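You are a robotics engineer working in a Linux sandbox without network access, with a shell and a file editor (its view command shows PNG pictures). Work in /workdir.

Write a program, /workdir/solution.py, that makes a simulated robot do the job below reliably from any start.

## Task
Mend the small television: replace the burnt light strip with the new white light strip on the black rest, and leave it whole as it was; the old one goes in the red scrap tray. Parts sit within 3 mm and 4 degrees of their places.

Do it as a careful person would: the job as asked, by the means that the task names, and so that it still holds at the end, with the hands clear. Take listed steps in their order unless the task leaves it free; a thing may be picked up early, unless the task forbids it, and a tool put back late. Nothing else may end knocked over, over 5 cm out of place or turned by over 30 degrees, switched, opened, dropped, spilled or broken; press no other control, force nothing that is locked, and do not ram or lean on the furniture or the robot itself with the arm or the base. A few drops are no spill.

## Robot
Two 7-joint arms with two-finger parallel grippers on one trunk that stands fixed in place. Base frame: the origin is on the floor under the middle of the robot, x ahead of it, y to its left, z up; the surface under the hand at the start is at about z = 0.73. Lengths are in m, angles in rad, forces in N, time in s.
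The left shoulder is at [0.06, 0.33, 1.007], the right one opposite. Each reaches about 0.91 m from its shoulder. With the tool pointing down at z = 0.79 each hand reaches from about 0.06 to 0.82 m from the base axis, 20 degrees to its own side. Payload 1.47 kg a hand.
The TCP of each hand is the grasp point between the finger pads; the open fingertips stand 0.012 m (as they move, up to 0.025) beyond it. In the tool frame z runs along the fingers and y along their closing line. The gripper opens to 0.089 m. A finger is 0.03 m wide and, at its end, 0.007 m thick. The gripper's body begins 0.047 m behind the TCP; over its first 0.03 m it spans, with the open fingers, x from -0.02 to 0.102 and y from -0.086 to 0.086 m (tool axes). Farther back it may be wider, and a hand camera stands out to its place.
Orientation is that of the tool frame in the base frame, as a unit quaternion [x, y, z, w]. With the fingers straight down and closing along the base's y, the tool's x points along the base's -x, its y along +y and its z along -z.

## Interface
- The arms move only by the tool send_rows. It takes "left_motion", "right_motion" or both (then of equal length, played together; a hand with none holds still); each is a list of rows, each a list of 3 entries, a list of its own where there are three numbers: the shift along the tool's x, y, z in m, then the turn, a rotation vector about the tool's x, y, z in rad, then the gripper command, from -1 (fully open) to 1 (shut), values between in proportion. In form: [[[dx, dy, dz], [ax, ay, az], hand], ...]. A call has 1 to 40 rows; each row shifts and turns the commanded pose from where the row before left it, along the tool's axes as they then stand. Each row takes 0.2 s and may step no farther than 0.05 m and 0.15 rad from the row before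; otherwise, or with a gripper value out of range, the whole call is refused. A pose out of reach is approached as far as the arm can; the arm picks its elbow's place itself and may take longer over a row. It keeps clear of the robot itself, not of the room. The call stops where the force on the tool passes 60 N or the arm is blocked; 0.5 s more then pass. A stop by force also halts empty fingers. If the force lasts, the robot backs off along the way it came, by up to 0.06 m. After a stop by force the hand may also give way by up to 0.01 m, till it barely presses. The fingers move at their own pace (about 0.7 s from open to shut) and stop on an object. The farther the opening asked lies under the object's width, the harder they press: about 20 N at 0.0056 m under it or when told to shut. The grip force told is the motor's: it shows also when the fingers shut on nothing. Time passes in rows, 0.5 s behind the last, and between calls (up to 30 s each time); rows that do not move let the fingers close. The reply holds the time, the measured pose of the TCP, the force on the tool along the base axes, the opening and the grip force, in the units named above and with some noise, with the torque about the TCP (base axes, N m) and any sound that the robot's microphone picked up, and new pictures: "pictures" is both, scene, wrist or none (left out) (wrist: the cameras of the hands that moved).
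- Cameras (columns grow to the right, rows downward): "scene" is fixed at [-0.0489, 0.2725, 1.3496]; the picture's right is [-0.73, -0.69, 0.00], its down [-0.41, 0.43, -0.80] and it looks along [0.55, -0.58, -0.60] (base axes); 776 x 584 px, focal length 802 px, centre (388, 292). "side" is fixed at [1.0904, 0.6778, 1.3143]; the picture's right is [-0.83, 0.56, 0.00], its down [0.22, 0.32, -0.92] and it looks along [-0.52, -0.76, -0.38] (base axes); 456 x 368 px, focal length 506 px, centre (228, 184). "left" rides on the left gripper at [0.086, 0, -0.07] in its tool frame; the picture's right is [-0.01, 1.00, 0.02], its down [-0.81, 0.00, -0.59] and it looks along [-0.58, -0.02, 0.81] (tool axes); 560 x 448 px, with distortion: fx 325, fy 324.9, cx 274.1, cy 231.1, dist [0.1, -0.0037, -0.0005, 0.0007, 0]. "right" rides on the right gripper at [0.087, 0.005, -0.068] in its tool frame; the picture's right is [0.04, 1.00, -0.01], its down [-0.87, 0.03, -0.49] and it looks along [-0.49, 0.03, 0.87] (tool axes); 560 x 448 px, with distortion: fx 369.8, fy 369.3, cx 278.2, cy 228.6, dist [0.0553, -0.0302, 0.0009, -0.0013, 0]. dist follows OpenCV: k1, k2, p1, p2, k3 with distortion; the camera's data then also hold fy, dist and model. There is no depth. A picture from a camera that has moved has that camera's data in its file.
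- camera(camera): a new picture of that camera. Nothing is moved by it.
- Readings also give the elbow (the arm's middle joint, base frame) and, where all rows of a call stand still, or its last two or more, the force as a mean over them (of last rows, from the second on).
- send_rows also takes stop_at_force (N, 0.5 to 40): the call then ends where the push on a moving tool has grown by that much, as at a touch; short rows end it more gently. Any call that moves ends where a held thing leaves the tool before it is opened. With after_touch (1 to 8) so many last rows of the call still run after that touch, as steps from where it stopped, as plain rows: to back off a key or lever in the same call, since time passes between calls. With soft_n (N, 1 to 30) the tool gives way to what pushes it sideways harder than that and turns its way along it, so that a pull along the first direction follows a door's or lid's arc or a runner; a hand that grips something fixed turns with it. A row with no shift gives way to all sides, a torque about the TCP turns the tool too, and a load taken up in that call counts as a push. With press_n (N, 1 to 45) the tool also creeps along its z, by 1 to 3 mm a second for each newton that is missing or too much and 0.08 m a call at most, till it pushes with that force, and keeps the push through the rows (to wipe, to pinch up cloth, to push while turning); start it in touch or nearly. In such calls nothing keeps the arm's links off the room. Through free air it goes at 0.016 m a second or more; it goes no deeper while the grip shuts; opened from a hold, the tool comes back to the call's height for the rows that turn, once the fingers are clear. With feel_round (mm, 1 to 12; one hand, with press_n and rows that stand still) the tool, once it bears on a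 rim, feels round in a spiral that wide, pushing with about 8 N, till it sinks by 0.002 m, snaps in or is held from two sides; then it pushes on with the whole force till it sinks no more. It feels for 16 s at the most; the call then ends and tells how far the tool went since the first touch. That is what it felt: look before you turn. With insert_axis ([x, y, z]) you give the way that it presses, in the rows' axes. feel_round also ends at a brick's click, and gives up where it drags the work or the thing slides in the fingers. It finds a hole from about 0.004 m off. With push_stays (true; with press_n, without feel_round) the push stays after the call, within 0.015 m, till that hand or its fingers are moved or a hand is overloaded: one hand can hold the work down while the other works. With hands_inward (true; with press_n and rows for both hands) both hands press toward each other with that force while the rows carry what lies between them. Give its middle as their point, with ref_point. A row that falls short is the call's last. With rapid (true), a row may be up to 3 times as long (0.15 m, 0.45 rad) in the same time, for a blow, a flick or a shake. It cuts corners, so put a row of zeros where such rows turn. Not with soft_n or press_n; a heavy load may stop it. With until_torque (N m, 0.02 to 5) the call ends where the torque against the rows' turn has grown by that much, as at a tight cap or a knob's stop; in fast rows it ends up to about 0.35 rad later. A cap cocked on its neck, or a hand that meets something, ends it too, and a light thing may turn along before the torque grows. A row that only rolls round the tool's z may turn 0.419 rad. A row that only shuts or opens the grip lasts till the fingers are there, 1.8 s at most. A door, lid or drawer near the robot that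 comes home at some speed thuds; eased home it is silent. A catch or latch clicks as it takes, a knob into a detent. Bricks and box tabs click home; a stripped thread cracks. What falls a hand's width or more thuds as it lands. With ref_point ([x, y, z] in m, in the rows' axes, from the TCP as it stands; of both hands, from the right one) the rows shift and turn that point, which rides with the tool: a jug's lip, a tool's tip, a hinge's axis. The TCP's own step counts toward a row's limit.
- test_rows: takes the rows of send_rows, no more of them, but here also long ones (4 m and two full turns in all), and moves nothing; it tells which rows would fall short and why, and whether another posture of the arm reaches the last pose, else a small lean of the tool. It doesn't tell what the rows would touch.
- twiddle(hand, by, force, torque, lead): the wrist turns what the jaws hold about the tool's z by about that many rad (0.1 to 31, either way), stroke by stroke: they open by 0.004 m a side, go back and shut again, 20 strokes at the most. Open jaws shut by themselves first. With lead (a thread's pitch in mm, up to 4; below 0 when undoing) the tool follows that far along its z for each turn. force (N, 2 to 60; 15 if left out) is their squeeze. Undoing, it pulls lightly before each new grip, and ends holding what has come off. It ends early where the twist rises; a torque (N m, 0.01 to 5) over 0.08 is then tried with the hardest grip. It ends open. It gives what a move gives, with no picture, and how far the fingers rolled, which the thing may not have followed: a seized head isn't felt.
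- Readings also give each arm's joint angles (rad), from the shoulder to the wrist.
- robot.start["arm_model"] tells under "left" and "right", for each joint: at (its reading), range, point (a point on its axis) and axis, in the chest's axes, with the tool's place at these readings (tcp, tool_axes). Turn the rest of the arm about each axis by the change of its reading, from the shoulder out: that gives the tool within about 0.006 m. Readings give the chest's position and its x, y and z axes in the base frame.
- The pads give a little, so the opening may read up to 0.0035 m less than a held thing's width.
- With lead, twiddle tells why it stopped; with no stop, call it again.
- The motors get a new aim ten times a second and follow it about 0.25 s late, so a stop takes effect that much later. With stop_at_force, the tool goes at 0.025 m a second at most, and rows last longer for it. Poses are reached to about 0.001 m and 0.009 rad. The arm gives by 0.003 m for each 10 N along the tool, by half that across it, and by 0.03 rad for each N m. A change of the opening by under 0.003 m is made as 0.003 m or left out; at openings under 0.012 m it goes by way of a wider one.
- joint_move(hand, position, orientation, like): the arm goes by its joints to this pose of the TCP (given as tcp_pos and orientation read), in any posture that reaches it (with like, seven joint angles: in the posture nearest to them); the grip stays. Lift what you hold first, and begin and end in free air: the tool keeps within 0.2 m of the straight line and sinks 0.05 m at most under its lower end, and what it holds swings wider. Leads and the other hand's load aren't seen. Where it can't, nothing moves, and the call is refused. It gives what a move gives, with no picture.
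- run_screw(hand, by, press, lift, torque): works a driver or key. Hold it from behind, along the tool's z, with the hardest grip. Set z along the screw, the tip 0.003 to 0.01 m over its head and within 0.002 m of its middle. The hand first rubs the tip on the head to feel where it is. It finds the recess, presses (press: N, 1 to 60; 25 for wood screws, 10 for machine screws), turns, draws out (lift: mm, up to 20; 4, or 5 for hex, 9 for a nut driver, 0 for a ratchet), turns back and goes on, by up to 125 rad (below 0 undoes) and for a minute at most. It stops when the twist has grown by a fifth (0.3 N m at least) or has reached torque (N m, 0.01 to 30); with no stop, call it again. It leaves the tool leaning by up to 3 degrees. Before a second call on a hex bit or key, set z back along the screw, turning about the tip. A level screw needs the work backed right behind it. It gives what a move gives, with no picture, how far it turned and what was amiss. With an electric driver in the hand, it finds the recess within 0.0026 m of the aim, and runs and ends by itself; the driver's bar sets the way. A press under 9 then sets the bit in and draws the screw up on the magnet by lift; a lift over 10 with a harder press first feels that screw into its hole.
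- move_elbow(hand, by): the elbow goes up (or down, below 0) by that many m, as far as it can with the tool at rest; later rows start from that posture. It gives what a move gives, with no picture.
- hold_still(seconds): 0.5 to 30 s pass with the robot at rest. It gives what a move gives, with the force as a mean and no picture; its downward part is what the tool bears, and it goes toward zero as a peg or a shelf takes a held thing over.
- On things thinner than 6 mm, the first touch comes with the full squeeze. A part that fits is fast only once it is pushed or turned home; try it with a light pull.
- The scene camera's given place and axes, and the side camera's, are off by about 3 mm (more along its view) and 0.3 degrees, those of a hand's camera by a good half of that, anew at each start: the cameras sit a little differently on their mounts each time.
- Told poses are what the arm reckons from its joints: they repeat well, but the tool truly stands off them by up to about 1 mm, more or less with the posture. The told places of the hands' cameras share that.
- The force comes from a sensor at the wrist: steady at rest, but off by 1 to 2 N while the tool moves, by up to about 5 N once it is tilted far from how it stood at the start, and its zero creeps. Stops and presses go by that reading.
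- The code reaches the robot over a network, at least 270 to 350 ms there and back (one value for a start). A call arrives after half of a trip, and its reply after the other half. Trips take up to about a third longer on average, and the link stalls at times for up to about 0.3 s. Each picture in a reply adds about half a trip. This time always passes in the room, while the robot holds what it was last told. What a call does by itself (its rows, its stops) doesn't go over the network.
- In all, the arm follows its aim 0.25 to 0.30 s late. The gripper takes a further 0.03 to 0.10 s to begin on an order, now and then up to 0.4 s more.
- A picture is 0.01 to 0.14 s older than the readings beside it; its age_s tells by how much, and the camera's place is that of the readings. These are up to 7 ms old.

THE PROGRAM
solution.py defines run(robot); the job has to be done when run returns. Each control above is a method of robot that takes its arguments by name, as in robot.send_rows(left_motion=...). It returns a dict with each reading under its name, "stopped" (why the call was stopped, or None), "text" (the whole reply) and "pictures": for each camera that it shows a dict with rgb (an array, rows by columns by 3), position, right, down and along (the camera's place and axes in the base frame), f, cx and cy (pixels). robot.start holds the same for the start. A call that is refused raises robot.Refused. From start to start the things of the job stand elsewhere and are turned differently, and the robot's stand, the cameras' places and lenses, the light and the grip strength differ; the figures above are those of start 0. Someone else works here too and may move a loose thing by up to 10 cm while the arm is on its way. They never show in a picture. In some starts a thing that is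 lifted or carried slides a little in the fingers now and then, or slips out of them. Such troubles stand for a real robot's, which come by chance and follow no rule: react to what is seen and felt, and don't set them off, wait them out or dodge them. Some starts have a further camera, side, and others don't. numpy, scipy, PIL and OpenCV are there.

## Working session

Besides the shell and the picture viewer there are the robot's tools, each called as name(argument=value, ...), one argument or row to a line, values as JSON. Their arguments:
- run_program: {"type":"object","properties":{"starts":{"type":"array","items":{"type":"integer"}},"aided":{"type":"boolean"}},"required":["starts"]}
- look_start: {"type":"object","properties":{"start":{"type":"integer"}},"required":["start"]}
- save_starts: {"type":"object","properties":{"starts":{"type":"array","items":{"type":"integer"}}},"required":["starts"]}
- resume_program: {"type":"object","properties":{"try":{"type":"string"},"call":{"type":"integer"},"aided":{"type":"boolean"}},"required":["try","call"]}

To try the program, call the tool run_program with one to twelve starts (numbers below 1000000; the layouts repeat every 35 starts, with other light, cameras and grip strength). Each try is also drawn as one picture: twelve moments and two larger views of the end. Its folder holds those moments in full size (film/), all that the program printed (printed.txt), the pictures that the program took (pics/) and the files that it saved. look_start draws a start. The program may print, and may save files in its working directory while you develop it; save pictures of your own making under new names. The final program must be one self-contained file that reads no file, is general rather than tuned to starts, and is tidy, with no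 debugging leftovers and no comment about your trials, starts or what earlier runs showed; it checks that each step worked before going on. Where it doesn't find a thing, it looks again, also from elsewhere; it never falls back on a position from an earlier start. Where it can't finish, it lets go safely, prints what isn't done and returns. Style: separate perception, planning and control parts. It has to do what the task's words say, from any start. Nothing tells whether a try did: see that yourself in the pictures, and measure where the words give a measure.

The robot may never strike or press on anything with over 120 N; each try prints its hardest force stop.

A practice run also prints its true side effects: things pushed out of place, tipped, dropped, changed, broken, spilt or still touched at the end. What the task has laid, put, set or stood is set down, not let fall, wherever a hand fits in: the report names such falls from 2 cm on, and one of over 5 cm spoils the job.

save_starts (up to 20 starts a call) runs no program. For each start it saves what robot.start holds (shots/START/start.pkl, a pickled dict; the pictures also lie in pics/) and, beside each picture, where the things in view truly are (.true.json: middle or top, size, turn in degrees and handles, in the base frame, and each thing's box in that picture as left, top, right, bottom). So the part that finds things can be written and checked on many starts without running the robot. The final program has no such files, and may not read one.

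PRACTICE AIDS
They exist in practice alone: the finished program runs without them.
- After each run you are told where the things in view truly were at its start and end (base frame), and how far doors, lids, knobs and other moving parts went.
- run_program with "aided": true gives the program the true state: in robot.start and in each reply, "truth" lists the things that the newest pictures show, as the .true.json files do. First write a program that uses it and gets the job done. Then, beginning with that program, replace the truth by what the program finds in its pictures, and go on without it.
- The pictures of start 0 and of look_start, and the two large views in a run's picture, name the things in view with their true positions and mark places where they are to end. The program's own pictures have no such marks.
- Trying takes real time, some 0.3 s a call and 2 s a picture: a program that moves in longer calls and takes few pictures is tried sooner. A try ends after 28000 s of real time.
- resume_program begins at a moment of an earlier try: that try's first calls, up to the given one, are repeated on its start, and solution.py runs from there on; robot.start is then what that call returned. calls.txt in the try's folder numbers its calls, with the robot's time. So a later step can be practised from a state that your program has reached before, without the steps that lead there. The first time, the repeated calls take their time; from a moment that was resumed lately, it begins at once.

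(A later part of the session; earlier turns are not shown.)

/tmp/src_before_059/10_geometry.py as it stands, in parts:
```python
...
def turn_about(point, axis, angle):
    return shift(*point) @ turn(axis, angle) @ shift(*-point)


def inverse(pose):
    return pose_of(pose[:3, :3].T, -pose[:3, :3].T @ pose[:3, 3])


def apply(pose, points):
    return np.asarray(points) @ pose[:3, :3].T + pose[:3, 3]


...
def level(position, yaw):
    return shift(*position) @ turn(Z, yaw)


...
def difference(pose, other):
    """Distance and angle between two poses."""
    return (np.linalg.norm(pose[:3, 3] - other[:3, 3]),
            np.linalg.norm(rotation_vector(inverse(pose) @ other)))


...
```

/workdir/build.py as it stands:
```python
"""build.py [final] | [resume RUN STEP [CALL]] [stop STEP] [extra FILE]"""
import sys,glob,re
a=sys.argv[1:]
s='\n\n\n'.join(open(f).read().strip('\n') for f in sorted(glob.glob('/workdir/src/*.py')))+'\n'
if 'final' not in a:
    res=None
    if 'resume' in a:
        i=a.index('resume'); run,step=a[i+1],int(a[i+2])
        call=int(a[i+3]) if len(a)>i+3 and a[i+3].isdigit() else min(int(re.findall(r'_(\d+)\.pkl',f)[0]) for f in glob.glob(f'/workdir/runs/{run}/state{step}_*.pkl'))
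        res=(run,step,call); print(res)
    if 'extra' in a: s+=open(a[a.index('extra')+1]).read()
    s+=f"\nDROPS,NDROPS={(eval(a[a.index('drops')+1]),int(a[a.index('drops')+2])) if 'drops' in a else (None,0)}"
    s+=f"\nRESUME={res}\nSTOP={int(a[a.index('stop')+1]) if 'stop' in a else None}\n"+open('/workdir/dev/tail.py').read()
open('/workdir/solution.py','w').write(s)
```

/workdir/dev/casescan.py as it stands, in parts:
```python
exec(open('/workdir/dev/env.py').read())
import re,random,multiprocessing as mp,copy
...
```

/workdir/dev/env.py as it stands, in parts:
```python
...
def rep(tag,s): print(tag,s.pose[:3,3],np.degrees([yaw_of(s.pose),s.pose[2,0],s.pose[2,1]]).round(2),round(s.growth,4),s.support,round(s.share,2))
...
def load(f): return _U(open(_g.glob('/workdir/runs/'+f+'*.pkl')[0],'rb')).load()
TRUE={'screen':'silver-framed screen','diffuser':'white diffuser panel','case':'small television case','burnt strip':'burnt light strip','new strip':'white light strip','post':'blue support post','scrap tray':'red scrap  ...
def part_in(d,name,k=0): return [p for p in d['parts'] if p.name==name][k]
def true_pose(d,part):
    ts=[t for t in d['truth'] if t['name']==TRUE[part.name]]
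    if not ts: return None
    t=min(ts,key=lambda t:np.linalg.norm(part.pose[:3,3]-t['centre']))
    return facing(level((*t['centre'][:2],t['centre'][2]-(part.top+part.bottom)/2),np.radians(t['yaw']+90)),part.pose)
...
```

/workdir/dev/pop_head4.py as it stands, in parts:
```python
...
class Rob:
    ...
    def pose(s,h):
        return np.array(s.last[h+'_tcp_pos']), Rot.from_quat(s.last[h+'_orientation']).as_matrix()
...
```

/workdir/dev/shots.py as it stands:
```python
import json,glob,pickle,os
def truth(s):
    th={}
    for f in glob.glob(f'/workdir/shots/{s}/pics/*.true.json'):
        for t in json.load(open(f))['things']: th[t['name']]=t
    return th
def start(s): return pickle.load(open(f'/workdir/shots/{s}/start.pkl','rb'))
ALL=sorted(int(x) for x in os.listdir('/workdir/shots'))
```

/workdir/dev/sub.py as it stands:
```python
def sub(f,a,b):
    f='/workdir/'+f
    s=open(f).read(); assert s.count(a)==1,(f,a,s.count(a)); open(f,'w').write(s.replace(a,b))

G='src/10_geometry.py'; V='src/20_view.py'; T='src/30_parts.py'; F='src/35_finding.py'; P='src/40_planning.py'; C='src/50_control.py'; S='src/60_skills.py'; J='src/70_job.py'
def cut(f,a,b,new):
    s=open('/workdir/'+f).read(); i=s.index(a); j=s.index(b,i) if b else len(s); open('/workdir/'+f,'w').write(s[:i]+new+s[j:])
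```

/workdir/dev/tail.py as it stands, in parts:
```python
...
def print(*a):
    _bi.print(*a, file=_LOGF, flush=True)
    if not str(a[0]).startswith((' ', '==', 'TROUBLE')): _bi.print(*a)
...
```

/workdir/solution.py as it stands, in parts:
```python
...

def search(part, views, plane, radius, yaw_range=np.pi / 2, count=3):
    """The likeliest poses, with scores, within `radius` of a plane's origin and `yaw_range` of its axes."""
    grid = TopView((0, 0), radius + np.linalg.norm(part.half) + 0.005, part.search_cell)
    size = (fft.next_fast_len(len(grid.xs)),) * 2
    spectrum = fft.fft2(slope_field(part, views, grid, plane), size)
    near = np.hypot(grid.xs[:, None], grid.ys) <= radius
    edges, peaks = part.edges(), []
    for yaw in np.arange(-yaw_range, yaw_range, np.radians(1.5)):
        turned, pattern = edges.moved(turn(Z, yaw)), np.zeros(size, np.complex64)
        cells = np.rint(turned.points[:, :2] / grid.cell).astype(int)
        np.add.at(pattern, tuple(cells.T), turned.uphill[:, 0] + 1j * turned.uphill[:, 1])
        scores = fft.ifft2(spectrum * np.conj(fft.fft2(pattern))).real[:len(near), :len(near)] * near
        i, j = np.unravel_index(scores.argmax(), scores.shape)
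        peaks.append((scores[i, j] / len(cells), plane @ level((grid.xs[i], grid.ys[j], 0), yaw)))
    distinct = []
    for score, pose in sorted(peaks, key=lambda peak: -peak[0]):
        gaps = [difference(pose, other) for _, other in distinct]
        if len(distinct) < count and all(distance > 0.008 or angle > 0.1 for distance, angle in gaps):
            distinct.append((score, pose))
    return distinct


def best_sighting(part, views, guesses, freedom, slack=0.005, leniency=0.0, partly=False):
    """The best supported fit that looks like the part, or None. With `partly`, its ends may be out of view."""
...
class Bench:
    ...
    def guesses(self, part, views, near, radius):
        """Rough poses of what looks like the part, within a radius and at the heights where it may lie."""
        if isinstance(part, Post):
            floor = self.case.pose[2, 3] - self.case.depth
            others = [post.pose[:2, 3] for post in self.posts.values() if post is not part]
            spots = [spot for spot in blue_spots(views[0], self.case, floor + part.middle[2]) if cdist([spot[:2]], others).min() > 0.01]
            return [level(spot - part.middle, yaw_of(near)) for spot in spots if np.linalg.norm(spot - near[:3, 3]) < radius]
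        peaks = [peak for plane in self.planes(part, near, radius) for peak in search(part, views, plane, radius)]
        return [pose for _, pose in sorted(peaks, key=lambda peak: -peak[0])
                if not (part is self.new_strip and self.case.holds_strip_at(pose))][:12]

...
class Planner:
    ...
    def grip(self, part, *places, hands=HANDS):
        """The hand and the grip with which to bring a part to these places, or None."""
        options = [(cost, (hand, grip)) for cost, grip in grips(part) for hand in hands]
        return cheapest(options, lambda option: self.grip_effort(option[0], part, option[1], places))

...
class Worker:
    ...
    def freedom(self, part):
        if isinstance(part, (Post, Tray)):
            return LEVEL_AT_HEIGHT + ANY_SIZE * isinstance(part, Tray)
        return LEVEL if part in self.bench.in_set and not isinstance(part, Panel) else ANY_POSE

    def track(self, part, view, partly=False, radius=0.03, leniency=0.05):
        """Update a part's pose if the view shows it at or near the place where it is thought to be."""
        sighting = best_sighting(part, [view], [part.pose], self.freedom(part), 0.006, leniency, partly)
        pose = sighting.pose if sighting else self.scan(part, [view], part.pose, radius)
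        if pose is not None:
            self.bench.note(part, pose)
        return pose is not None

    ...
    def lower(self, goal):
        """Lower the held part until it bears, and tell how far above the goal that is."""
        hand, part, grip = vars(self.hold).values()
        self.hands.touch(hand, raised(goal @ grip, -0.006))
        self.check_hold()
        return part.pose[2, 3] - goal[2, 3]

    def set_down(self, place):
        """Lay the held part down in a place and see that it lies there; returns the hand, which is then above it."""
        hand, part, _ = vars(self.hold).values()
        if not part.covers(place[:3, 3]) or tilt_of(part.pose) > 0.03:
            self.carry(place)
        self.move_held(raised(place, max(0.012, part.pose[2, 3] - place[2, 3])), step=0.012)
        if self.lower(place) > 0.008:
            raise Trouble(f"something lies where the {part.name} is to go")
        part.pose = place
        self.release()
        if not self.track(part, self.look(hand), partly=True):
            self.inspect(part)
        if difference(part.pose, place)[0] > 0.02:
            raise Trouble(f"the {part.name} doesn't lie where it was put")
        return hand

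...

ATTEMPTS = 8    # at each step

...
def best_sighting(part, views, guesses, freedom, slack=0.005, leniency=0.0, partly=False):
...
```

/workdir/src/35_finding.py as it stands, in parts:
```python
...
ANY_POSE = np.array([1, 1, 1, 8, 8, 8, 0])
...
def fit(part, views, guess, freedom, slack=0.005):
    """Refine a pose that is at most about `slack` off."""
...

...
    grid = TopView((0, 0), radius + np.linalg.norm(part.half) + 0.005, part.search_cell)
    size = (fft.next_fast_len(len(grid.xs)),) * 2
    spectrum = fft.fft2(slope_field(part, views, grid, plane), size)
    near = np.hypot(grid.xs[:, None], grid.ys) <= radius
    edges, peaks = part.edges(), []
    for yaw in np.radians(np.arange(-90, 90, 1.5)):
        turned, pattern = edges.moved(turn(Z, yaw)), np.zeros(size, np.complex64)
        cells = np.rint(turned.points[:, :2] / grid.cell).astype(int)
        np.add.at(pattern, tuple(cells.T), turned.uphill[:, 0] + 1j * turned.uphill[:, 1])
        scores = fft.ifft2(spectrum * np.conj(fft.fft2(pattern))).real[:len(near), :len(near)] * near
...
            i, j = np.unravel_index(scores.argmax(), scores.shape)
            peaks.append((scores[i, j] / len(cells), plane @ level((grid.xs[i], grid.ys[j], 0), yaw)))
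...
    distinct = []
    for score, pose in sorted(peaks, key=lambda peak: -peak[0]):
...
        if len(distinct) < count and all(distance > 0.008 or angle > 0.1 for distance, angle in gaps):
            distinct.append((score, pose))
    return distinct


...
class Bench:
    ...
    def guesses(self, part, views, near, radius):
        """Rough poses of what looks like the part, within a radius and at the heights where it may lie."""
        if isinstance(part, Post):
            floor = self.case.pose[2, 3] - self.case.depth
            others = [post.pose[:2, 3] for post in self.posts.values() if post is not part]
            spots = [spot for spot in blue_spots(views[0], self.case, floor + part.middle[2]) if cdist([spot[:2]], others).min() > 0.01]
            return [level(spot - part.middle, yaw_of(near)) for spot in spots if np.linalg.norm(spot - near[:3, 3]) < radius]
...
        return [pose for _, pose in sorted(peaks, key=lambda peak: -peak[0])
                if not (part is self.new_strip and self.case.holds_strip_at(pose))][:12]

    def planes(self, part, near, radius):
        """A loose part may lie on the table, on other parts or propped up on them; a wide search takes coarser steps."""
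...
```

```bash
cd /workdir && cat > /tmp/e.py <<'E'
exec(open('/workdir/dev/sub.py').read())
sub(F,'''def search(part, views, plane, radius, yaw_range=np.pi / 2, count=3):
    """The likeliest poses, with scores, within `radius` of a plane's origin and `yaw_range` of its axes."""''','''def search(part, views, plane, radius, count):
    """The likeliest poses, with scores, within `radius` of a plane's origin."""''')
sub(F,"np.arange(-yaw_range, yaw_range, np.radians(1.5)):","np.radians(np.arange(-90, 90, 1.5)):")
sub(F,'''        i, j = np.unravel_index(scores.argmax(), scores.shape)
        peaks.append((scores[i, j] / len(cells), plane @ level((grid.xs[i], grid.ys[j], 0), yaw)))
''','''        for _ in range(3):    # a row of pads and lenses also matches a step farther along
            i, j = np.unravel_index(scores.argmax(), scores.shape)
            peaks.append((scores[i, j] / len(cells), plane @ level((grid.xs[i], grid.ys[j], 0), yaw)))
            scores[max(0, i - 4):i + 5, max(0, j - 4):j + 5] = 0
''')
sub(F,'''        gaps = [difference(pose, other) for _, other in distinct]
''','''        gaps = (difference(pose, other) for _, other in distinct)
''')
sub(F,'''        peaks = [peak for plane in self.planes(part, near, radius) for peak in search(part, views, plane, radius)]
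''','''        planes = self.planes(part, near, radius)
        peaks = [peak for plane in planes for peak in search(part, views, plane, radius, max(3, 9 // len(planes)))]
''')
E
python /tmp/e.py && cat > /tmp/a.py <<'E'
exec(open('/workdir/dev/env.py').read())
import re
for f,nm,tcp in (('065_start732/v219','diffuser',(0.5437,-0.397,0.8337)),('065_start732/v246','diffuser',(0.5442,-0.3976,0.8328))):
    d=load(f); p=part_in(d,nm); v=d['view']; tp=true_pose(d,p)
    print(f,'true',tp[:3,3],'thought',p.pose[:3,3],[t for t in d['truth'] if 'diffuser' in t['name']])
    side=np.sign(apply(inverse(p.pose),np.array(tcp))[0])*X
    for sag in (0,0.05,0.1,0.15,0.2,0.25):
        g=p.pose@turn_about(p.half[0]*side,np.cross(side,Z),sag)
        rep(sag,fit(p,[v],g,ANY_POSE,0.006))
E
python /tmp/a.py; grep -n -B14 -A14 "^TROUBLE.*something lies" runs/065_start710/log.txt runs/065_start89/log.txt | cut -c24-200
```

```text
065_start732/v219 true [ 0.601  -0.445   0.8124] thought [ 0.599  -0.4477  0.8173] [{'name': 'white diffuser panel', 'centre': [0.601, -0.445, 0.804], 'size': [0.255, 0.158, 0.017], 'yaw': -133.0, 'tilt': 3, 'foot_top_z': [0.791, 0.818]}]
0 [ 0.6022 -0.4445  0.8182] [-42.57   1.22   0.67] 1.0 80 0.66
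0.05 [ 0.6016 -0.445   0.813 ] [-43.01  -2.92  -0.08] 1.0 110 1.0
0.1 [ 0.6019 -0.4453  0.8123] [-42.98  -2.83  -0.02] 1.0 110 1.0
0.15 [ 0.6001 -0.4445  0.8056] [-43.29  -9.19  -0.5 ] 1.0 97 0.74
0.2 [ 0.5997 -0.4442  0.803 ] [-43.14 -11.31  -0.47] 1.0 104 0.75
0.25 [ 0.6001 -0.4448  0.8021] [-43.18 -11.24  -0.53] 1.0 100 0.73
065_start732/v246 true [ 0.598  -0.448   0.8024] thought [ 0.5993 -0.4483  0.8168] [{'name': 'white diffuser panel', 'centre': [0.598, -0.448, 0.794], 'size': [0.255, 0.158, 0.017], 'yaw': -133.0, 'tilt': 9, 'foot_top_z': [0.773, 0.816]}]
0 [ 0.5986 -0.4486  0.8135] [-43.26  -2.14  -0.22] 1.0 57 0.38
0.05 [ 0.6025 -0.4446  0.8102] [-40.73  -4.98   2.36] 1.0 92 0.75
0.1 [ 0.6021 -0.4453  0.8091] [-40.96  -5.46   2.26] 1.0 91 0.75
0.15 [ 0.5976 -0.4481  0.8047] [-42.93  -9.15   0.14] 1.0 97 0.98
0.2 [ 0.5978 -0.4486  0.804 ] [-42.91  -9.1    0.26] 1.0 97 0.98
0.25 [ 0.5916 -0.4514  0.7983] [-45.23 -14.06  -2.24] 1.0 76 0.77
xt-59-  38 send_ l5 t89 p[0.5778, -0.043, 0.8058] F[0.05, 0.09, -2.61] w0.0145 q3=0.29 q7=-0.85  [-0.01, 0.27, 0.0]
xt-60-  39 send_ l5 t91 p[0.5781, -0.0432, 0.8087] F[0.03, 0.01, -3.47] w0.0145 q3=0.29 q7=-0.86  [0.01, 0.3, -0.01]
xt-61-  40 send_ l5 t93 p[0.578, -0.0429, 0.8116] F[-0.15, 0.21, -3.6] w0.0145 q3=0.29 q7=-0.86  [-0.03, 0.27, -0.02]
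xt-62-  41 send_ l5 t95 p[0.5784, -0.0434, 0.8148] F[-0.15, 0.09, -3.46] w0.0145 q3=0.29 q7=-0.86  [-0.01, 0.28, -0.01]
xt-63-  42 send_ l5 t97 p[0.578, -0.0438, 0.8188] F[0.05, -0.03, -3.54] w0.0145 q3=0.29 q7=-0.85  [0.02, 0.25, 0.02]
xt-64-  43 send_ l5 t99 p[0.5784, -0.043, 0.8214] F[0.06, -0.11, -3.37] w0.0145 q3=0.29 q7=-0.85  [0.04, 0.28, 0.0]
xt-65-  44 send_ l5 t101 p[0.578, -0.0438, 0.8248] F[-0.27, 0.17, -3.67] w0.0145 q3=0.29 q7=-0.85  [-0.01, 0.23, 0.0]
xt-66-  45 send_ l5 t102 p[0.5781, -0.0439, 0.8273] F[0.08, 0.04, -3.77] w0.0145 q3=0.29 q7=-0.85  [-0.01, 0.27, -0.01]
xt-67-  46 send_ l5 t104 p[0.5785, -0.0437, 0.831] F[-0.13, 0.09, -3.57] w0.0145 q3=0.29 q7=-0.86  [-0.01, 0.27, 0.0]
xt-68-  47 send_ l5 t106 p[0.5783, -0.0443, 0.8336] F[-0.08, 0.24, -3.45] w0.0145 q3=0.29 q7=-0.85  [-0.04, 0.28, 0.0]
xt-69-  48 send_ l18 t111 p[0.5698, 0.2867, 0.7988] F[0.3, -0.1, -3.2] w0.0145 q3=0.22 q7=-1.45  [0.03, 0.3, -0.01]
xt-70-  49 send_ l1 t112 p[0.5703, 0.2871, 0.7986] F[0.1, 0.2, -3.5] w0.0145 q3=0.22 q7=-1.45  [-0.02, 0.28, 0.0]
xt-71-  50 send_ l29 t116 p[0.5708, 0.2865, 0.7753] F[0.0, 0.3, -1.7] w0.0145 q3=0.21 q7=-1.43 ['touch'] [-0.26, 0.0, 0.0]
xt-72-     short screen 13.1
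xt:73:TROUBLE take off the screen -> something lies where the screen is to go
xt-74-Couldn't take off the screen: something lies where the screen is to go.
xt-75-  51 send_ l13 t119 p[0.5706, 0.287, 0.7699] F[0.4, 0.1, -2.1] w0.0145 q3=0.21 q7=-1.43 ['touch'] [0.11, 0.16, -0.02]
xt-76-     short screen 7.7
xt-77-  52 send_ l2 t120 p[0.5706, 0.287, 0.7703] F[0.08, 0.08, -0.57] w0.0367 q3=0.20 q7=-1.43  [0.0, 0.04, 0.0]
xt-78-  53 send_ l3 t122 p[0.5706, 0.2866, 0.8297] F[-0.2, 0.1, 0.1] w0.0367 q3=0.23 q7=-1.46  [-0.01, -0.03, 0.0]
xt-79-  54 send_ l10 t124 p[0.3583, 0.3576, 1.0541] F[0.1, -0.1, -0.3] w0.0367 q3=0.09 q7=-1.64  [0.03, 0.01, 0.0]
xt-80-  55 send_ r5 t126 p[0.3589, -0.3033, 1.0545] F[1.1, 0.2, 0.5] w0.0000 q3=-0.08 q7=0.05  [-0.02, 0.15, 0.0]
xt-81-== step 2 take off the screen: call 55 t126 cpu 19
xt-82-  56 joint r t129 p[0.5409, -0.0575, 0.9592] F[0.3, -1.5, 1.0] w0.0000 q3=0.08 q7=1.38  [0.17, 0.1, 0.13]
xt-83-  57 look right
xt-84-     saw diffuser [ 0.661  -0.048   0.7691] [-3.   0.2  0.1] size 1.0621 n248 1.00 moved [ 1.2 -0.6  1.6] ERR [ 2.  -1.  -4.9] 0.0
xt-85-  58 joint l t136 p[0.5713, 0.2867, 0.8584] F[0.1, -0.1, 0.3] w0.0367 q3=0.02 q7=-1.54  [0.02, 0.01, 0.0]
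xt-86-  59 send_ l1 t136 p[0.5711, 0.2866, 0.83] F[0.1, -0.2, 0.3] w0.0367 q3=0.02 q7=-1.53  [0.03, 0.0, 0.0]
xt-87-  60 look left

t-54-  35 send_ l5 t87 p[0.6056, 0.1102, 0.8219] F[0.6, -0.15, -2.7] w0.0140 q3=0.28 q7=-0.74  [-0.03, 0.3, 0.0]
t-55-  36 send_ l5 t89 p[0.606, 0.1103, 0.8253] F[0.37, -0.25, -2.83] w0.0140 q3=0.28 q7=-0.74  [-0.01, 0.29, -0.01]
t-56-  37 send_ l5 t90 p[0.6056, 0.1103, 0.8281] F[0.35, -0.07, -2.88] w0.0140 q3=0.28 q7=-0.74  [-0.04, 0.28, 0.0]
t-57-  38 send_ l5 t92 p[0.6066, 0.1103, 0.8312] F[0.5, -0.02, -2.99] w0.0140 q3=0.28 q7=-0.74  [-0.08, 0.32, -0.01]
t-58-  39 send_ l5 t94 p[0.6069, 0.1112, 0.8343] F[-0.42, -0.06, -2.9] w0.0140 q3=0.28 q7=-0.75  [-0.06, 0.3, -0.09]
t-59-  40 send_ l5 t96 p[0.6066, 0.1109, 0.8375] F[0.41, -0.18, -2.72] w0.0140 q3=0.28 q7=-0.75  [-0.06, 0.27, -0.01]
t-60-  41 send_ l5 t98 p[0.6067, 0.111, 0.8417] F[0.46, -0.04, -2.88] w0.0140 q3=0.28 q7=-0.74  [-0.02, 0.32, -0.01]
t-61-  42 send_ l5 t100 p[0.6072, 0.1109, 0.8445] F[0.41, -0.11, -2.97] w0.0140 q3=0.28 q7=-0.74  [-0.06, 0.32, -0.01]
t-62-  43 send_ l5 t102 p[0.6074, 0.1116, 0.8474] F[0.41, -0.01, -2.85] w0.0140 q3=0.28 q7=-0.75  [-0.04, 0.31, -0.01]
t-63-  44 send_ l5 t104 p[0.6074, 0.111, 0.8509] F[0.56, -0.09, -2.91] w0.0140 q3=0.28 q7=-0.75  [-0.03, 0.32, -0.01]
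t-64-  45 send_ l17 t108 p[0.4853, 0.3944, 0.8194] F[0.6, -0.1, -3.3] w0.0140 q3=0.12 q7=-1.38  [-0.03, 0.31, 0.0]
t-65-  46 send_ l1 t109 p[0.4862, 0.3941, 0.8192] F[0.4, -0.1, -2.9] w0.0140 q3=0.12 q7=-1.39  [-0.04, 0.27, 0.0]
t-66-  47 send_ l29 t114 p[0.4862, 0.3945, 0.7917] F[0.0, 0.1, -3.0] w0.0140 q3=0.12 q7=-1.38 ['touch'] [-0.08, 0.23, -0.01]
t-67-     short screen 8.9
t:68:TROUBLE take off the screen -> something lies where the screen is to go
t-69-Couldn't take off the screen: something lies where the screen is to go.
t-70-  48 send_ l10 t116 p[0.4858, 0.3939, 0.7874] F[0.3, 0.1, -1.9] w0.0140 q3=0.12 q7=-1.37 ['touch'] [-0.14, 0.15, -0.01]
t-71-     short screen 4.5
t-72-  49 send_ l2 t118 p[0.4862, 0.3942, 0.7875] F[0.2, -0.21, -0.15] w0.0357 q3=0.12 q7=-1.37  [0.01, 0.05, -0.01]
t-73-  50 send_ l3 t120 p[0.4855, 0.394, 0.8471] F[0.2, 0.1, 0.1] w0.0357 q3=0.12 q7=-1.40  [0.01, 0.04, 0.0]
t-74-  51 send_ l8 t122 p[0.3501, 0.4067, 1.0753] F[0.0, 0.4, -0.5] w0.0357 q3=0.03 q7=-1.59  [-0.04, 0.01, 0.0]
t-75-  52 send_ r1 t123 p[0.4497, 0.1817, 0.877] F[0.2, 0.5, -0.1] w0.0000 q3=0.02 q7=0.40  [-0.1, 0.01, -0.06]
t-76-  53 joint r t126 p[0.35, -0.2538, 1.0753] F[0.2, -0.1, -0.3] w0.0000 q3=0.00 q7=-0.01  [0.03, 0.04, 0.0]
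t-77-== step 2 take off the screen: call 53 t126 cpu 19
t-78-  54 joint r t129 p[0.5649, 0.0708, 0.9947] F[0.0, 0.4, -0.1] w0.0000 q3=0.07 q7=0.81  [-0.08, -0.02, -0.05]
t-79-  55 look right
t-80-     saw diffuser [0.6814 0.1351 0.7878] [17.7 -0.1  0.3] size 1.0289 n215 1.00 moved [1.  0.3 0.6] ERR [-0.6  2.1 -2.9] -0.3
t-81-  56 send_ l8 t135 p[0.4863, 0.3947, 0.8473] F[0.4, 0.0, 0.7] w0.0357 q3=0.10 q7=-1.40  [0.02, 0.03, -0.01]
t-82-  57 look left
```

```bash
cd /workdir && cat > /tmp/e.py <<'E'
exec(open('/workdir/dev/sub.py').read())
sub(S,'''    def track(self, part, view, partly''','''    def likely_poses(self, part):
        """Where a part is thought to be; a held panel may also have sagged about the fingers."""
        if not (self.hold and self.hold.part is part and isinstance(part, Panel)):
            return [part.pose]
        held_side = np.sign(self.hold.grip[0, 3]) * X
        return [part.pose @ turn_about(part.half[0] * held_side, np.cross(held_side, Z), sag) for sag in (0, 0.075, 0.15, 0.225)]

    def track(self, part, view, partly''')
sub(S,"best_sighting(part, [view], [part.pose], self.freedom(part)","best_sighting(part, [view], self.likely_poses(part), self.freedom(part)")
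sub(S,"        if self.lower(place) > 0.008:\n","        if all(self.lower(place) > 0.008 for _ in range(2)):    # a sagging panel lands on its far edge first\n")
sub(J,"ATTEMPTS = 8 ","ATTEMPTS = 10 ")
E
python /tmp/e.py; grep -n "likely_poses\|ATTEMPTS\|range(2)" src/*.py; python build.py && python -m pyflakes solution.py 2>/dev/null | head
```

```text
src/60_skills.py:108:    def likely_poses(self, part):
src/60_skills.py:117:        sighting = best_sighting(part, [view], self.likely_poses(part), self.freedom(part), 0.006, leniency, partly)
src/60_skills.py:342:        if all(self.lower(place) > 0.008 for _ in range(2)):    # a sagging panel lands on its far edge first
src/70_job.py:6:ATTEMPTS = 10    # at each step
src/70_job.py:256:        for _ in range(ATTEMPTS):
```

run_program(
  starts=[732,724,710,89,770,771,772,773,774,775,776,777],
  aided=true,
)

```text
start 732: the program ran to its end; ended at 532 s after 255 calls; force stops 0; side effects: none; picture: runs/066_start732/film.png
truly, at the start (base frame, m): small television case middle [0.6, -0.442, 0.757], turned -131.0 degrees; white light strip middle [0.546, -0.132, 0.755], turned 63.0 degrees; silver-framed screen middle [0.6, -0.442, 0.784], turned -131.0 degrees; scrap top [0.323, -0.48, 0.742], turned -123.0 degrees; red scrap tray middle [0.323, -0.48, 0.749], turned -123.0 degrees; black rest middle [0.552, -0.145, 0.744], turned -111.0 degrees
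truly, at the end (base frame, m): small television case middle [0.604, -0.444, 0.757], turned -132.0 degrees; white light strip middle [0.575, -0.419, 0.754], turned 49.0 degrees; white diffuser panel middle [0.605, -0.444, 0.779], turned -132.0 degrees; silver-framed screen middle [0.604, -0.444, 0.784], turned -132.0 degrees; burnt light strip middle [0.324, -0.48, 0.746], turned -124.0 degrees; scrap top [0.323, -0.48, 0.742], turned -123.0 degrees; red scrap tray middle [0.323, -0.48, 0.749], turned -123.0 degrees; black rest middle [0.552, -0.145, 0.744], turned -111.0 degrees
Couldn't put back the screen: the screen isn't between the fingers.
END call 255 t531 cpu 37

start 724: the program ran to its end; ended at 638 s after 292 calls; force stops 0; side effects: none; picture: runs/066_start724/film.png
truly, at the start (base frame, m): small television case middle [0.695, 0.184, 0.744], turned -57.0 degrees; white light strip middle [0.518, 0.103, 0.739], turned 142.0 degrees; silver-framed screen middle [0.695, 0.184, 0.771], turned -57.0 degrees; scrap top [0.695, -0.105, 0.73], turned -64.0 degrees; red scrap tray middle [0.695, -0.105, 0.737], turned -64.0 degrees; black rest middle [0.529, 0.118, 0.732], turned -49.0 degrees
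truly, at the end (base frame, m): small television case middle [0.695, 0.186, 0.744], turned -57.0 degrees; white light strip middle [0.664, 0.167, 0.742], turned 123.0 degrees; white diffuser panel middle [0.695, 0.186, 0.766], turned -57.0 degrees; silver-framed screen middle [0.609, 0.456, 0.74], turned -147.0 degrees; burnt light strip middle [0.695, -0.103, 0.734], turned -64.0 degrees; scrap top [0.696, -0.105, 0.73], turned -64.0 degrees
Couldn't find the television: it can't be measured from here.
Couldn't put back the screen: the screen isn't between the fingers.
Couldn't put back the screen: no hand can get at the screen.
Couldn't put back the screen: no hand can get at the screen.
Couldn't put back the screen: no hand can get at the screen.
Couldn't put back the screen: no hand can get at the screen.
Couldn't put back the screen: no hand can get at the screen.
Couldn't put back the screen: no hand can get at the screen.
Couldn't put back the screen: no hand can get at the screen.
Couldn't put back the screen: no hand can get at the screen.
Couldn't put back the screen: no hand can get at the screen.
Not done: put back the screen
END call 292 t638 cpu 38

start 710: the program ran to its end; ended at 609 s after 325 calls; force stops 0; side effects: none; picture: runs/066_start710/film.png
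truly, at the start (base frame, m): small television case middle [0.658, -0.046, 0.742], turned -93.0 degrees; white light strip middle [0.463, 0.118, 0.739], turned 95.0 degrees; silver-framed screen middle [0.658, -0.046, 0.77], turned -93.0 degrees; scrap top [0.478, -0.214, 0.726], turned -85.0 degrees; red scrap tray middle [0.478, -0.214, 0.733], turned -85.0 degrees; black rest middle [0.466, 0.134, 0.728], turned -93.0 degrees
truly, at the end (base frame, m): small television case middle [0.661, -0.046, 0.742], turned -92.0 degrees; white light strip middle [0.7, -0.047, 0.739], turned 88.0 degrees; silver-framed screen middle [0.661, -0.046, 0.77], turned -92.0 degrees; burnt light strip middle [0.478, -0.216, 0.731], turned -85.0 degrees; scrap top [0.478, -0.214, 0.726], turned -85.0 degrees; red scrap tray middle [0.478, -0.214, 0.733], turned -85.0 degrees; black rest middle [0.466, 0.134, 0.728], turned -93.0 degrees
Couldn't put back the screen: the screen doesn't go into its seat.
END call 325 t609 cpu 37

start 89: the program ran to its end; ended at 705 s after 351 calls; force stops 0; side effects: none; picture: runs/066_start89/film.png
truly, at the start (base frame, m): small television case middle [0.678, 0.132, 0.759], turned -72.0 degrees; white light strip middle [0.464, 0.151, 0.756], turned 112.0 degrees; silver-framed screen middle [0.678, 0.132, 0.787], turned -72.0 degrees; scrap top [0.566, -0.189, 0.743], turned -83.0 degrees; red scrap tray middle [0.566, -0.189, 0.751], turned -83.0 degrees; black rest middle [0.48, 0.151, 0.745], turned -64.0 degrees
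truly, at the end (base frame, m): small television case middle [0.704, 0.128, 0.759], turned -75.0 degrees; white light strip middle [0.667, 0.117, 0.756], turned 106.0 degrees; silver-framed screen middle [0.704, 0.128, 0.787], turned -75.0 degrees; burnt light strip middle [0.567, -0.19, 0.748], turned -82.0 degrees; scrap top [0.566, -0.189, 0.743], turned -83.0 degrees; red scrap tray middle [0.566, -0.189, 0.751], turned -83.0 degrees; black rest middle [0.48, 0.151, 0.745], turned -64.0 degrees
Couldn't put back the screen: the screen isn't between the fingers.
Couldn't put back the screen: something lies where the screen is to go.
Couldn't put back the screen: the diffuser has been moved.
END call 351 t705 cpu 55

start 770: the program ran to its end; ended at 480 s after 240 calls; force stops 0; side effects: none; picture: runs/066_start770/film.png
truly, at the start (base frame, m): small television case middle [0.565, -0.144, 0.748], turned -106.0 degrees; white light strip middle [0.427, -0.045, 0.747], turned -119.0 degrees; silver-framed screen middle [0.565, -0.144, 0.776], turned -106.0 degrees; scrap top [0.356, -0.425, 0.733], turned -92.0 degrees; red scrap tray middle [0.356, -0.425, 0.74], turned -92.0 degrees; black rest middle [0.427, -0.045, 0.736], turned -119.0 degrees; backlight leaflet middle [0.813, -0.287, 0.855], turned -84.0 degrees
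truly, at the end (base frame, m): small television case middle [0.566, -0.143, 0.748], turned -107.0 degrees; white light strip middle [0.531, -0.132, 0.746], turned -106.0 degrees; silver-framed screen middle [0.566, -0.143, 0.776], turned -107.0 degrees; burnt light strip middle [0.357, -0.425, 0.738], turned -92.0 degrees; scrap top [0.356, -0.425, 0.733], turned -92.0 degrees; red scrap tray middle [0.356, -0.425, 0.74], turned -92.0 degrees; black rest middle [0.427, -0.045, 0.736], turned -119.0 degrees
END call 240 t480 cpu 31

start 771: the program ran to its end; ended at 572 s after 279 calls; force stops 0; side effects: none; picture: runs/066_start771/film.png
truly, at the start (base frame, m): small television case middle [0.639, -0.284, 0.755], turned -98.0 degrees; white light strip middle [0.512, -0.067, 0.752], turned 91.0 degrees; silver-framed screen middle [0.639, -0.284, 0.784], turned -98.0 degrees; scrap top [0.452, -0.355, 0.739], turned -97.0 degrees; red scrap tray middle [0.452, -0.355, 0.747], turned -97.0 degrees; black rest middle [0.507, -0.081, 0.741], turned -95.0 degrees
truly, at the end (base frame, m): small television case middle [0.635, -0.281, 0.755], turned -99.0 degrees; white light strip middle [0.675, -0.287, 0.753], turned 81.0 degrees; silver-framed screen middle [0.635, -0.281, 0.784], turned -99.0 degrees; burnt light strip middle [0.451, -0.356, 0.744], turned -98.0 degrees; scrap top [0.452, -0.355, 0.739], turned -97.0 degrees; red scrap tray middle [0.452, -0.355, 0.747], turned -97.0 degrees; black rest middle [0.507, -0.081, 0.741], turned -95.0 degrees
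Couldn't put back the diffuser: the diffuser doesn't lie in its seat.
END call 279 t572 cpu 36

start 772: the program ran to its end; ended at 494 s after 244 calls; force stops 0; side effects: none; picture: runs/066_start772/film.png
truly, at the start (base frame, m): small television case middle [0.643, 0.061, 0.75], turned -99.0 degrees; white light strip middle [0.497, 0.156, 0.748], turned -93.0 degrees; silver-framed screen middle [0.643, 0.061, 0.779], turned -99.0 degrees; scrap top [0.5, -0.241, 0.734], turned -111.0 degrees; red scrap tray middle [0.5, -0.241, 0.742], turned -111.0 degrees; black rest middle [0.497, 0.156, 0.737], turned -93.0 degrees
truly, at the end (base frame, m): small television case middle [0.643, 0.061, 0.75], turned -98.0 degrees; white light strip middle [0.605, 0.067, 0.748], turned -98.0 degrees; silver-framed screen middle [0.643, 0.061, 0.779], turned -98.0 degrees; burnt light strip middle [0.501, -0.239, 0.739], turned -111.0 degrees; scrap top [0.5, -0.241, 0.734], turned -111.0 degrees; red scrap tray middle [0.5, -0.241, 0.742], turned -111.0 degrees
END call 244 t494 cpu 33

start 773: the program ran to its end; ended at 468 s after 240 calls; force stops 0; side effects: none; picture: runs/066_start773/film.png
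truly, at the start (base frame, m): small television case middle [0.585, 0.028, 0.748], turned -82.0 degrees; white light strip middle [0.355, 0.228, 0.744], turned 90.0 degrees; silver-framed screen middle [0.585, 0.028, 0.778], turned -82.0 degrees; scrap top [0.416, -0.174, 0.732], turned -77.0 degrees; red scrap tray middle [0.416, -0.174, 0.739], turned -77.0 degrees; black rest middle [0.361, 0.239, 0.733], turned -79.0 degrees
truly, at the end (base frame, m): small television case middle [0.585, 0.028, 0.748], turned -81.0 degrees; white light strip middle [0.545, 0.022, 0.746], turned 98.0 degrees; silver-framed screen middle [0.585, 0.028, 0.778], turned -82.0 degrees; burnt light strip middle [0.416, -0.174, 0.737], turned -77.0 degrees; scrap top [0.416, -0.174, 0.732], turned -77.0 degrees; red scrap tray middle [0.416, -0.174, 0.739], turned -77.0 degrees; black rest middle [0.361, 0.239, 0.733], turned -79.0 degrees
END call 240 t468 cpu 38

start 774: the program ran to its end; ended at 645 s after 314 calls; force stops 0; side effects: none; picture: runs/066_start774/film.png
truly, at the start (base frame, m): small television case middle [0.553, 0.081, 0.741], turned -79.0 degrees; white light strip middle [0.392, 0.128, 0.739], turned -89.0 degrees; silver-framed screen middle [0.553, 0.081, 0.767], turned -79.0 degrees; scrap top [0.41, -0.175, 0.727], turned -79.0 degrees; backlight leaflet middle [0.764, 0.15, 0.846], turned -86.0 degrees; black rest middle [0.392, 0.128, 0.729], turned -89.0 degrees; red scrap tray middle [0.41, -0.175, 0.733], turned -79.0 degrees
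truly, at the end (base frame, m): small television case middle [0.551, 0.082, 0.741], turned -79.0 degrees; white light strip middle [0.586, 0.088, 0.739], turned -78.0 degrees; silver-framed screen middle [0.551, 0.082, 0.767], turned -79.0 degrees; burnt light strip middle [0.411, -0.177, 0.731], turned -79.0 degrees; scrap top [0.41, -0.175, 0.727], turned -79.0 degrees; red scrap tray middle [0.41, -0.175, 0.733], turned -79.0 degrees; black rest middle [0.392, 0.128, 0.729], turned -89.0 degrees; black metal valve middle [0.568, 0.647, 0.761], turned -39.0 degrees
Couldn't find the television: it can't be measured from here.
END call 314 t645 cpu 37

start 775: the program ran to its end; ended at 535 s after 256 calls; force stops 0; side effects: none; picture: runs/066_start775/film.png
truly, at the start (base frame, m): small television case middle [0.576, -0.046, 0.745], turned -103.0 degrees; white light strip middle [0.402, 0.085, 0.742], turned -121.0 degrees; silver-framed screen middle [0.576, -0.046, 0.774], turned -103.0 degrees; scrap top [0.338, -0.249, 0.73], turned -102.0 degrees; red scrap tray middle [0.338, -0.249, 0.737], turned -102.0 degrees; black rest middle [0.399, 0.061, 0.732], turned -106.0 degrees
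truly, at the end (base frame, m): small television case middle [0.575, -0.05, 0.745], turned -102.0 degrees; white light strip middle [0.613, -0.059, 0.743], turned -102.0 degrees; silver-framed screen middle [0.575, -0.05, 0.774], turned -102.0 degrees; burnt light strip middle [0.339, -0.248, 0.735], turned -102.0 degrees; scrap top [0.338, -0.249, 0.73], turned -102.0 degrees; red scrap tray middle [0.338, -0.249, 0.737], turned -102.0 degrees
Couldn't find the television: it can't be measured from here.
END call 256 t535 cpu 35

start 776: the program ran to its end; ended at 547 s after 251 calls; force stops 0; side effects: none; picture: runs/066_start776/film.png
truly, at the start (base frame, m): small television case middle [0.487, 0.049, 0.742], turned -89.0 degrees; white light strip middle [0.334, 0.058, 0.738], turned -94.0 degrees; silver-framed screen middle [0.487, 0.049, 0.77], turned -89.0 degrees; scrap top [0.323, -0.28, 0.726], turned -101.0 degrees; red scrap tray middle [0.323, -0.28, 0.733], turned -101.0 degrees; black rest middle [0.334, 0.058, 0.728], turned -94.0 degrees; backlight leaflet middle [0.707, -0.035, 0.849], turned -86.0 degrees
truly, at the end (base frame, m): small television case middle [0.487, 0.049, 0.742], turned -89.0 degrees; white light strip middle [0.447, 0.047, 0.739], turned -88.0 degrees; silver-framed screen middle [0.487, 0.049, 0.77], turned -88.0 degrees; burnt light strip middle [0.324, -0.28, 0.731], turned -101.0 degrees; scrap top [0.323, -0.28, 0.726], turned -101.0 degrees; red scrap tray middle [0.323, -0.28, 0.733], turned -101.0 degrees
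Couldn't find the television: it can't be measured from here.
END call 251 t547 cpu 48

start 777: the program ran to its end; ended at 493 s after 240 calls; force stops 0; side effects: none; picture: runs/066_start777/film.png
truly, at the start (base frame, m): small television case middle [0.563, -0.136, 0.755], turned -101.0 degrees; white light strip middle [0.402, -0.053, 0.753], turned -86.0 degrees; silver-framed screen middle [0.563, -0.136, 0.782], turned -101.0 degrees; scrap top [0.362, -0.305, 0.741], turned -99.0 degrees; red scrap tray middle [0.362, -0.305, 0.748], turned -99.0 degrees; black rest middle [0.402, -0.053, 0.742], turned -86.0 degrees; backlight leaflet middle [0.799, -0.122, 0.867], turned -98.0 degrees
truly, at the end (base frame, m): small television case middle [0.564, -0.138, 0.755], turned -102.0 degrees; white light strip middle [0.601, -0.145, 0.753], turned -102.0 degrees; silver-framed screen middle [0.564, -0.138, 0.782], turned -102.0 degrees; burnt light strip middle [0.362, -0.304, 0.745], turned -98.0 degrees; scrap top [0.362, -0.305, 0.741], turned -99.0 degrees; red scrap tray middle [0.362, -0.305, 0.748], turned -99.0 degrees; black rest middle [0.402, -0.053, 0.742], turned -86.0 degrees
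END call 240 t493 cpu 33
```

```bash
cd /workdir && sed -n '/== step 12/,$p' runs/066_start724/log.txt | head -70 | cut -c1-200; sed -n 276,312p src/40_planning.py
```

```text
== step 12 put back the screen: call 272 t599 cpu 33
  273 send_ l1 t600 p[0.6323, 0.1477, 0.8707] F[0.5, -0.9, 0.6] w0.0312 q3=-0.07 q7=2.43 
  274 send_ l2 t602 p[0.6326, 0.1476, 0.8712] F[0.82, -0.76, 0.58] w0.0353 q3=-0.07 q7=2.43 
  275 joint l t605 p[0.5221, 0.4496, 0.8706] F[0.6, -0.5, 0.4] w0.0353 q3=-0.04 q7=0.33 
  276 send_ l2 t607 p[0.5229, 0.4494, 0.8343] F[1.0, -0.3, 0.8] w0.0353 q3=-0.04 q7=0.33 
  277 send_ r2 t608 p[0.6824, -0.0471, 1.0553] F[0.0, -0.6, 0.3] w0.0000 q3=-0.02 q7=1.77 
  278 look right
     saw diffuser [0.6954 0.1852 0.7763] [33.   0.3 -0.1] size 0.9673 n210 1.00 moved [ 0.5 -1.   0.6] ERR [ 0.4 -0.8  2.1] 0.0
  279 look left
     saw screen [0.5658 0.3869 0.7549] [-56.6  -0.3  -0.3] size 0.9673 n92 1.00 moved [ 2.2 -0.3 -0.8] ERR [-0.3 -0.1  0.9] 0.4
  280 send_ l2 t611 p[0.525, 0.449, 0.791] F[0.7, -0.3, 0.3] w0.0353 q3=-0.04 q7=0.32 
  281 send_ l16 t615 p[0.5253, 0.4489, 0.7707] F[0.8, -0.6, 0.4] w0.0353 q3=-0.04 q7=0.32 ['touch']
  282 send_ l1 t616 p[0.5255, 0.4489, 0.7717] F[0.6, -0.6, 0.7] w0.0353 q3=-0.04 q7=0.32 
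  283 send_ l2 t618 p[0.5255, 0.4489, 0.7717] F[0.67, -0.5, 0.66] w0.0000 q3=-0.04 q7=0.32 
  284 send_ l2 t619 p[0.5255, 0.4489, 0.7717] F[0.65, -0.51, 0.67] w0.0348 q3=-0.04 q7=0.32 
  285 send_ l3 t621 p[0.5243, 0.4488, 0.8316] F[0.4, -0.7, 0.3] w0.0348 q3=-0.04 q7=0.33 
  286 send_ l2 t623 p[0.5246, 0.449, 0.8714] F[0.3, -0.5, 0.4] w0.0348 q3=-0.05 q7=0.33 
  287 joint l t626 p[0.6151, 0.2274, 1.0273] F[0.7, -0.3, 0.3] w0.0348 q3=-0.02 q7=2.22 
  288 look left
     saw screen [0.6088 0.4548 0.7557] [-56.9   0.   -0. ] size 0.9673 n238 1.00 moved [-0.  0. -0.] ERR [-0.2 -1.2  1.7] 0.1
  289 send_ l5 t631 p[0.647, 0.3381, 0.9122] F[0.5, -0.7, 0.4] w0.0348 q3=-0.05 q7=2.24 
  290 look left
     saw screen [0.6085 0.455  0.7544] [-57.    0.2   0.2] size 0.9673 n224 0.98 moved [ 0.  0. -0.] ERR [-0.4 -1.   0.4] 0.0
TROUBLE put back the screen -> the screen isn't between the fingers
Couldn't put back the screen: the screen isn't between the fingers.
  291 joint l t636 p[0.3469, 0.4163, 1.0667] F[0.3, -0.2, 0.6] w0.0348 q3=0.01 q7=1.57 
  292 joint r t638 p[0.3467, -0.2438, 1.0666] F[0.1, -0.6, -0.1] w0.0000 q3=-0.02 q7=1.59 
== step 12 put back the screen: call 292 t638 cpu 37
TROUBLE put back the screen -> no hand can get at the screen
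Couldn't put back the screen: no hand can get at the screen.
== step 12 put back the screen: call 292 t638 cpu 37
TROUBLE put back the screen -> no hand can get at the screen
Couldn't put back the screen: no hand can get at the screen.
== step 12 put back the screen: call 292 t638 cpu 37
TROUBLE put back the screen -> no hand can get at the screen
Couldn't put back the screen: no hand can get at the screen.
== step 12 put back the screen: call 292 t638 cpu 38
TROUBLE put back the screen -> no hand can get at the screen
Couldn't put back the screen: no hand can get at the screen.
== step 12 put back the screen: call 292 t638 cpu 38
TROUBLE put back the screen -> no hand can get at the screen
Couldn't put back the screen: no hand can get at the screen.
== step 12 put back the screen: call 292 t638 cpu 38
TROUBLE put back the screen -> no hand can get at the screen
Couldn't put back the screen: no hand can get at the screen.
== step 12 put back the screen: call 292 t638 cpu 38
TROUBLE put back the screen -> no hand can get at the screen
Couldn't put back the screen: no hand can get at the screen.
== step 12 put back the screen: call 292 t638 cpu 38
TROUBLE put back the screen -> no hand can get at the screen
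Couldn't put back the screen: no hand can get at the screen.
== step 12 put back the screen: call 292 t638 cpu 38
TROUBLE put back the screen -> no hand can get at the screen
Couldn't put back the screen: no hand can get at the screen.
Not done: put back the screen
END call 292 t638 cpu 38
                if any(np.all((local > low) & (local < high), 1).any() for low, high in blocks):
                    return False
        return True

    def swing_room(self, hand, postures, opening, obstacle):
        """Balls that cover an arm as it swings through these postures; None if it would meet something.
        An arm that is already near the wall or the obstacle only mustn't get nearer."""
        arm = self.arms[hand]
        swept = [arm.balls(postures[0], opening)]
        least_wall_gap = min(-0.008, self.wall_gap(hand, postures[0]) - 0.002)
        least_gap = min(ARM_GAP, gap_between(swept[0], obstacle) - 0.003)
        for first, last in zip(postures, postures[1:]):
            for joints in np.linspace(first, last, 3 + int(np.abs(last - first).max() / 0.2))[:0:-1]:
                swept.append(arm.balls(joints, opening))
                if (gap_between(swept[-1], obstacle) < least_gap or self.wall_gap(hand, joints) < least_wall_gap
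                        or not self.has_room(arm.chain(joints)[0], opening, 0.02)):
                    return None
        return np.vstack(swept[1:])

    def route(self, hand, target, opening, obstacle=NOTHING, detours=True):
        """An empty hand's way to a pose: straight, else in one swing above the parts, else in two. None if blocked."""
        start, opening = self.state.tool(hand), round(opening, 3)
        arrived = self.bodies_at(hand, [target], opening)
        if gap_between(arrived, obstacle) < ARM_GAP:
            return None
        if self.is_near(hand, target):
            line = steps_between(start, target, 9)
            swept = self.bodies_at(hand, line[1::2], opening)
            if (self.effort(hand, *line[1::2]) < np.inf and all(self.has_room(tool, opening, 0.005) for tool in line)
                    and gap_between(swept, obstacle) > ARM_GAP):
                return Route(start, [], swept)
        leave, arm = self.aloft(start, opening), self.arms[hand]
        first, last = arm.posture(leave), arm.posture(self.aloft(target, opening))
        if last is None:
            return None
        if first is None or difference(start, leave)[0] < 0.005:
            first = self.state.joints(hand)
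```

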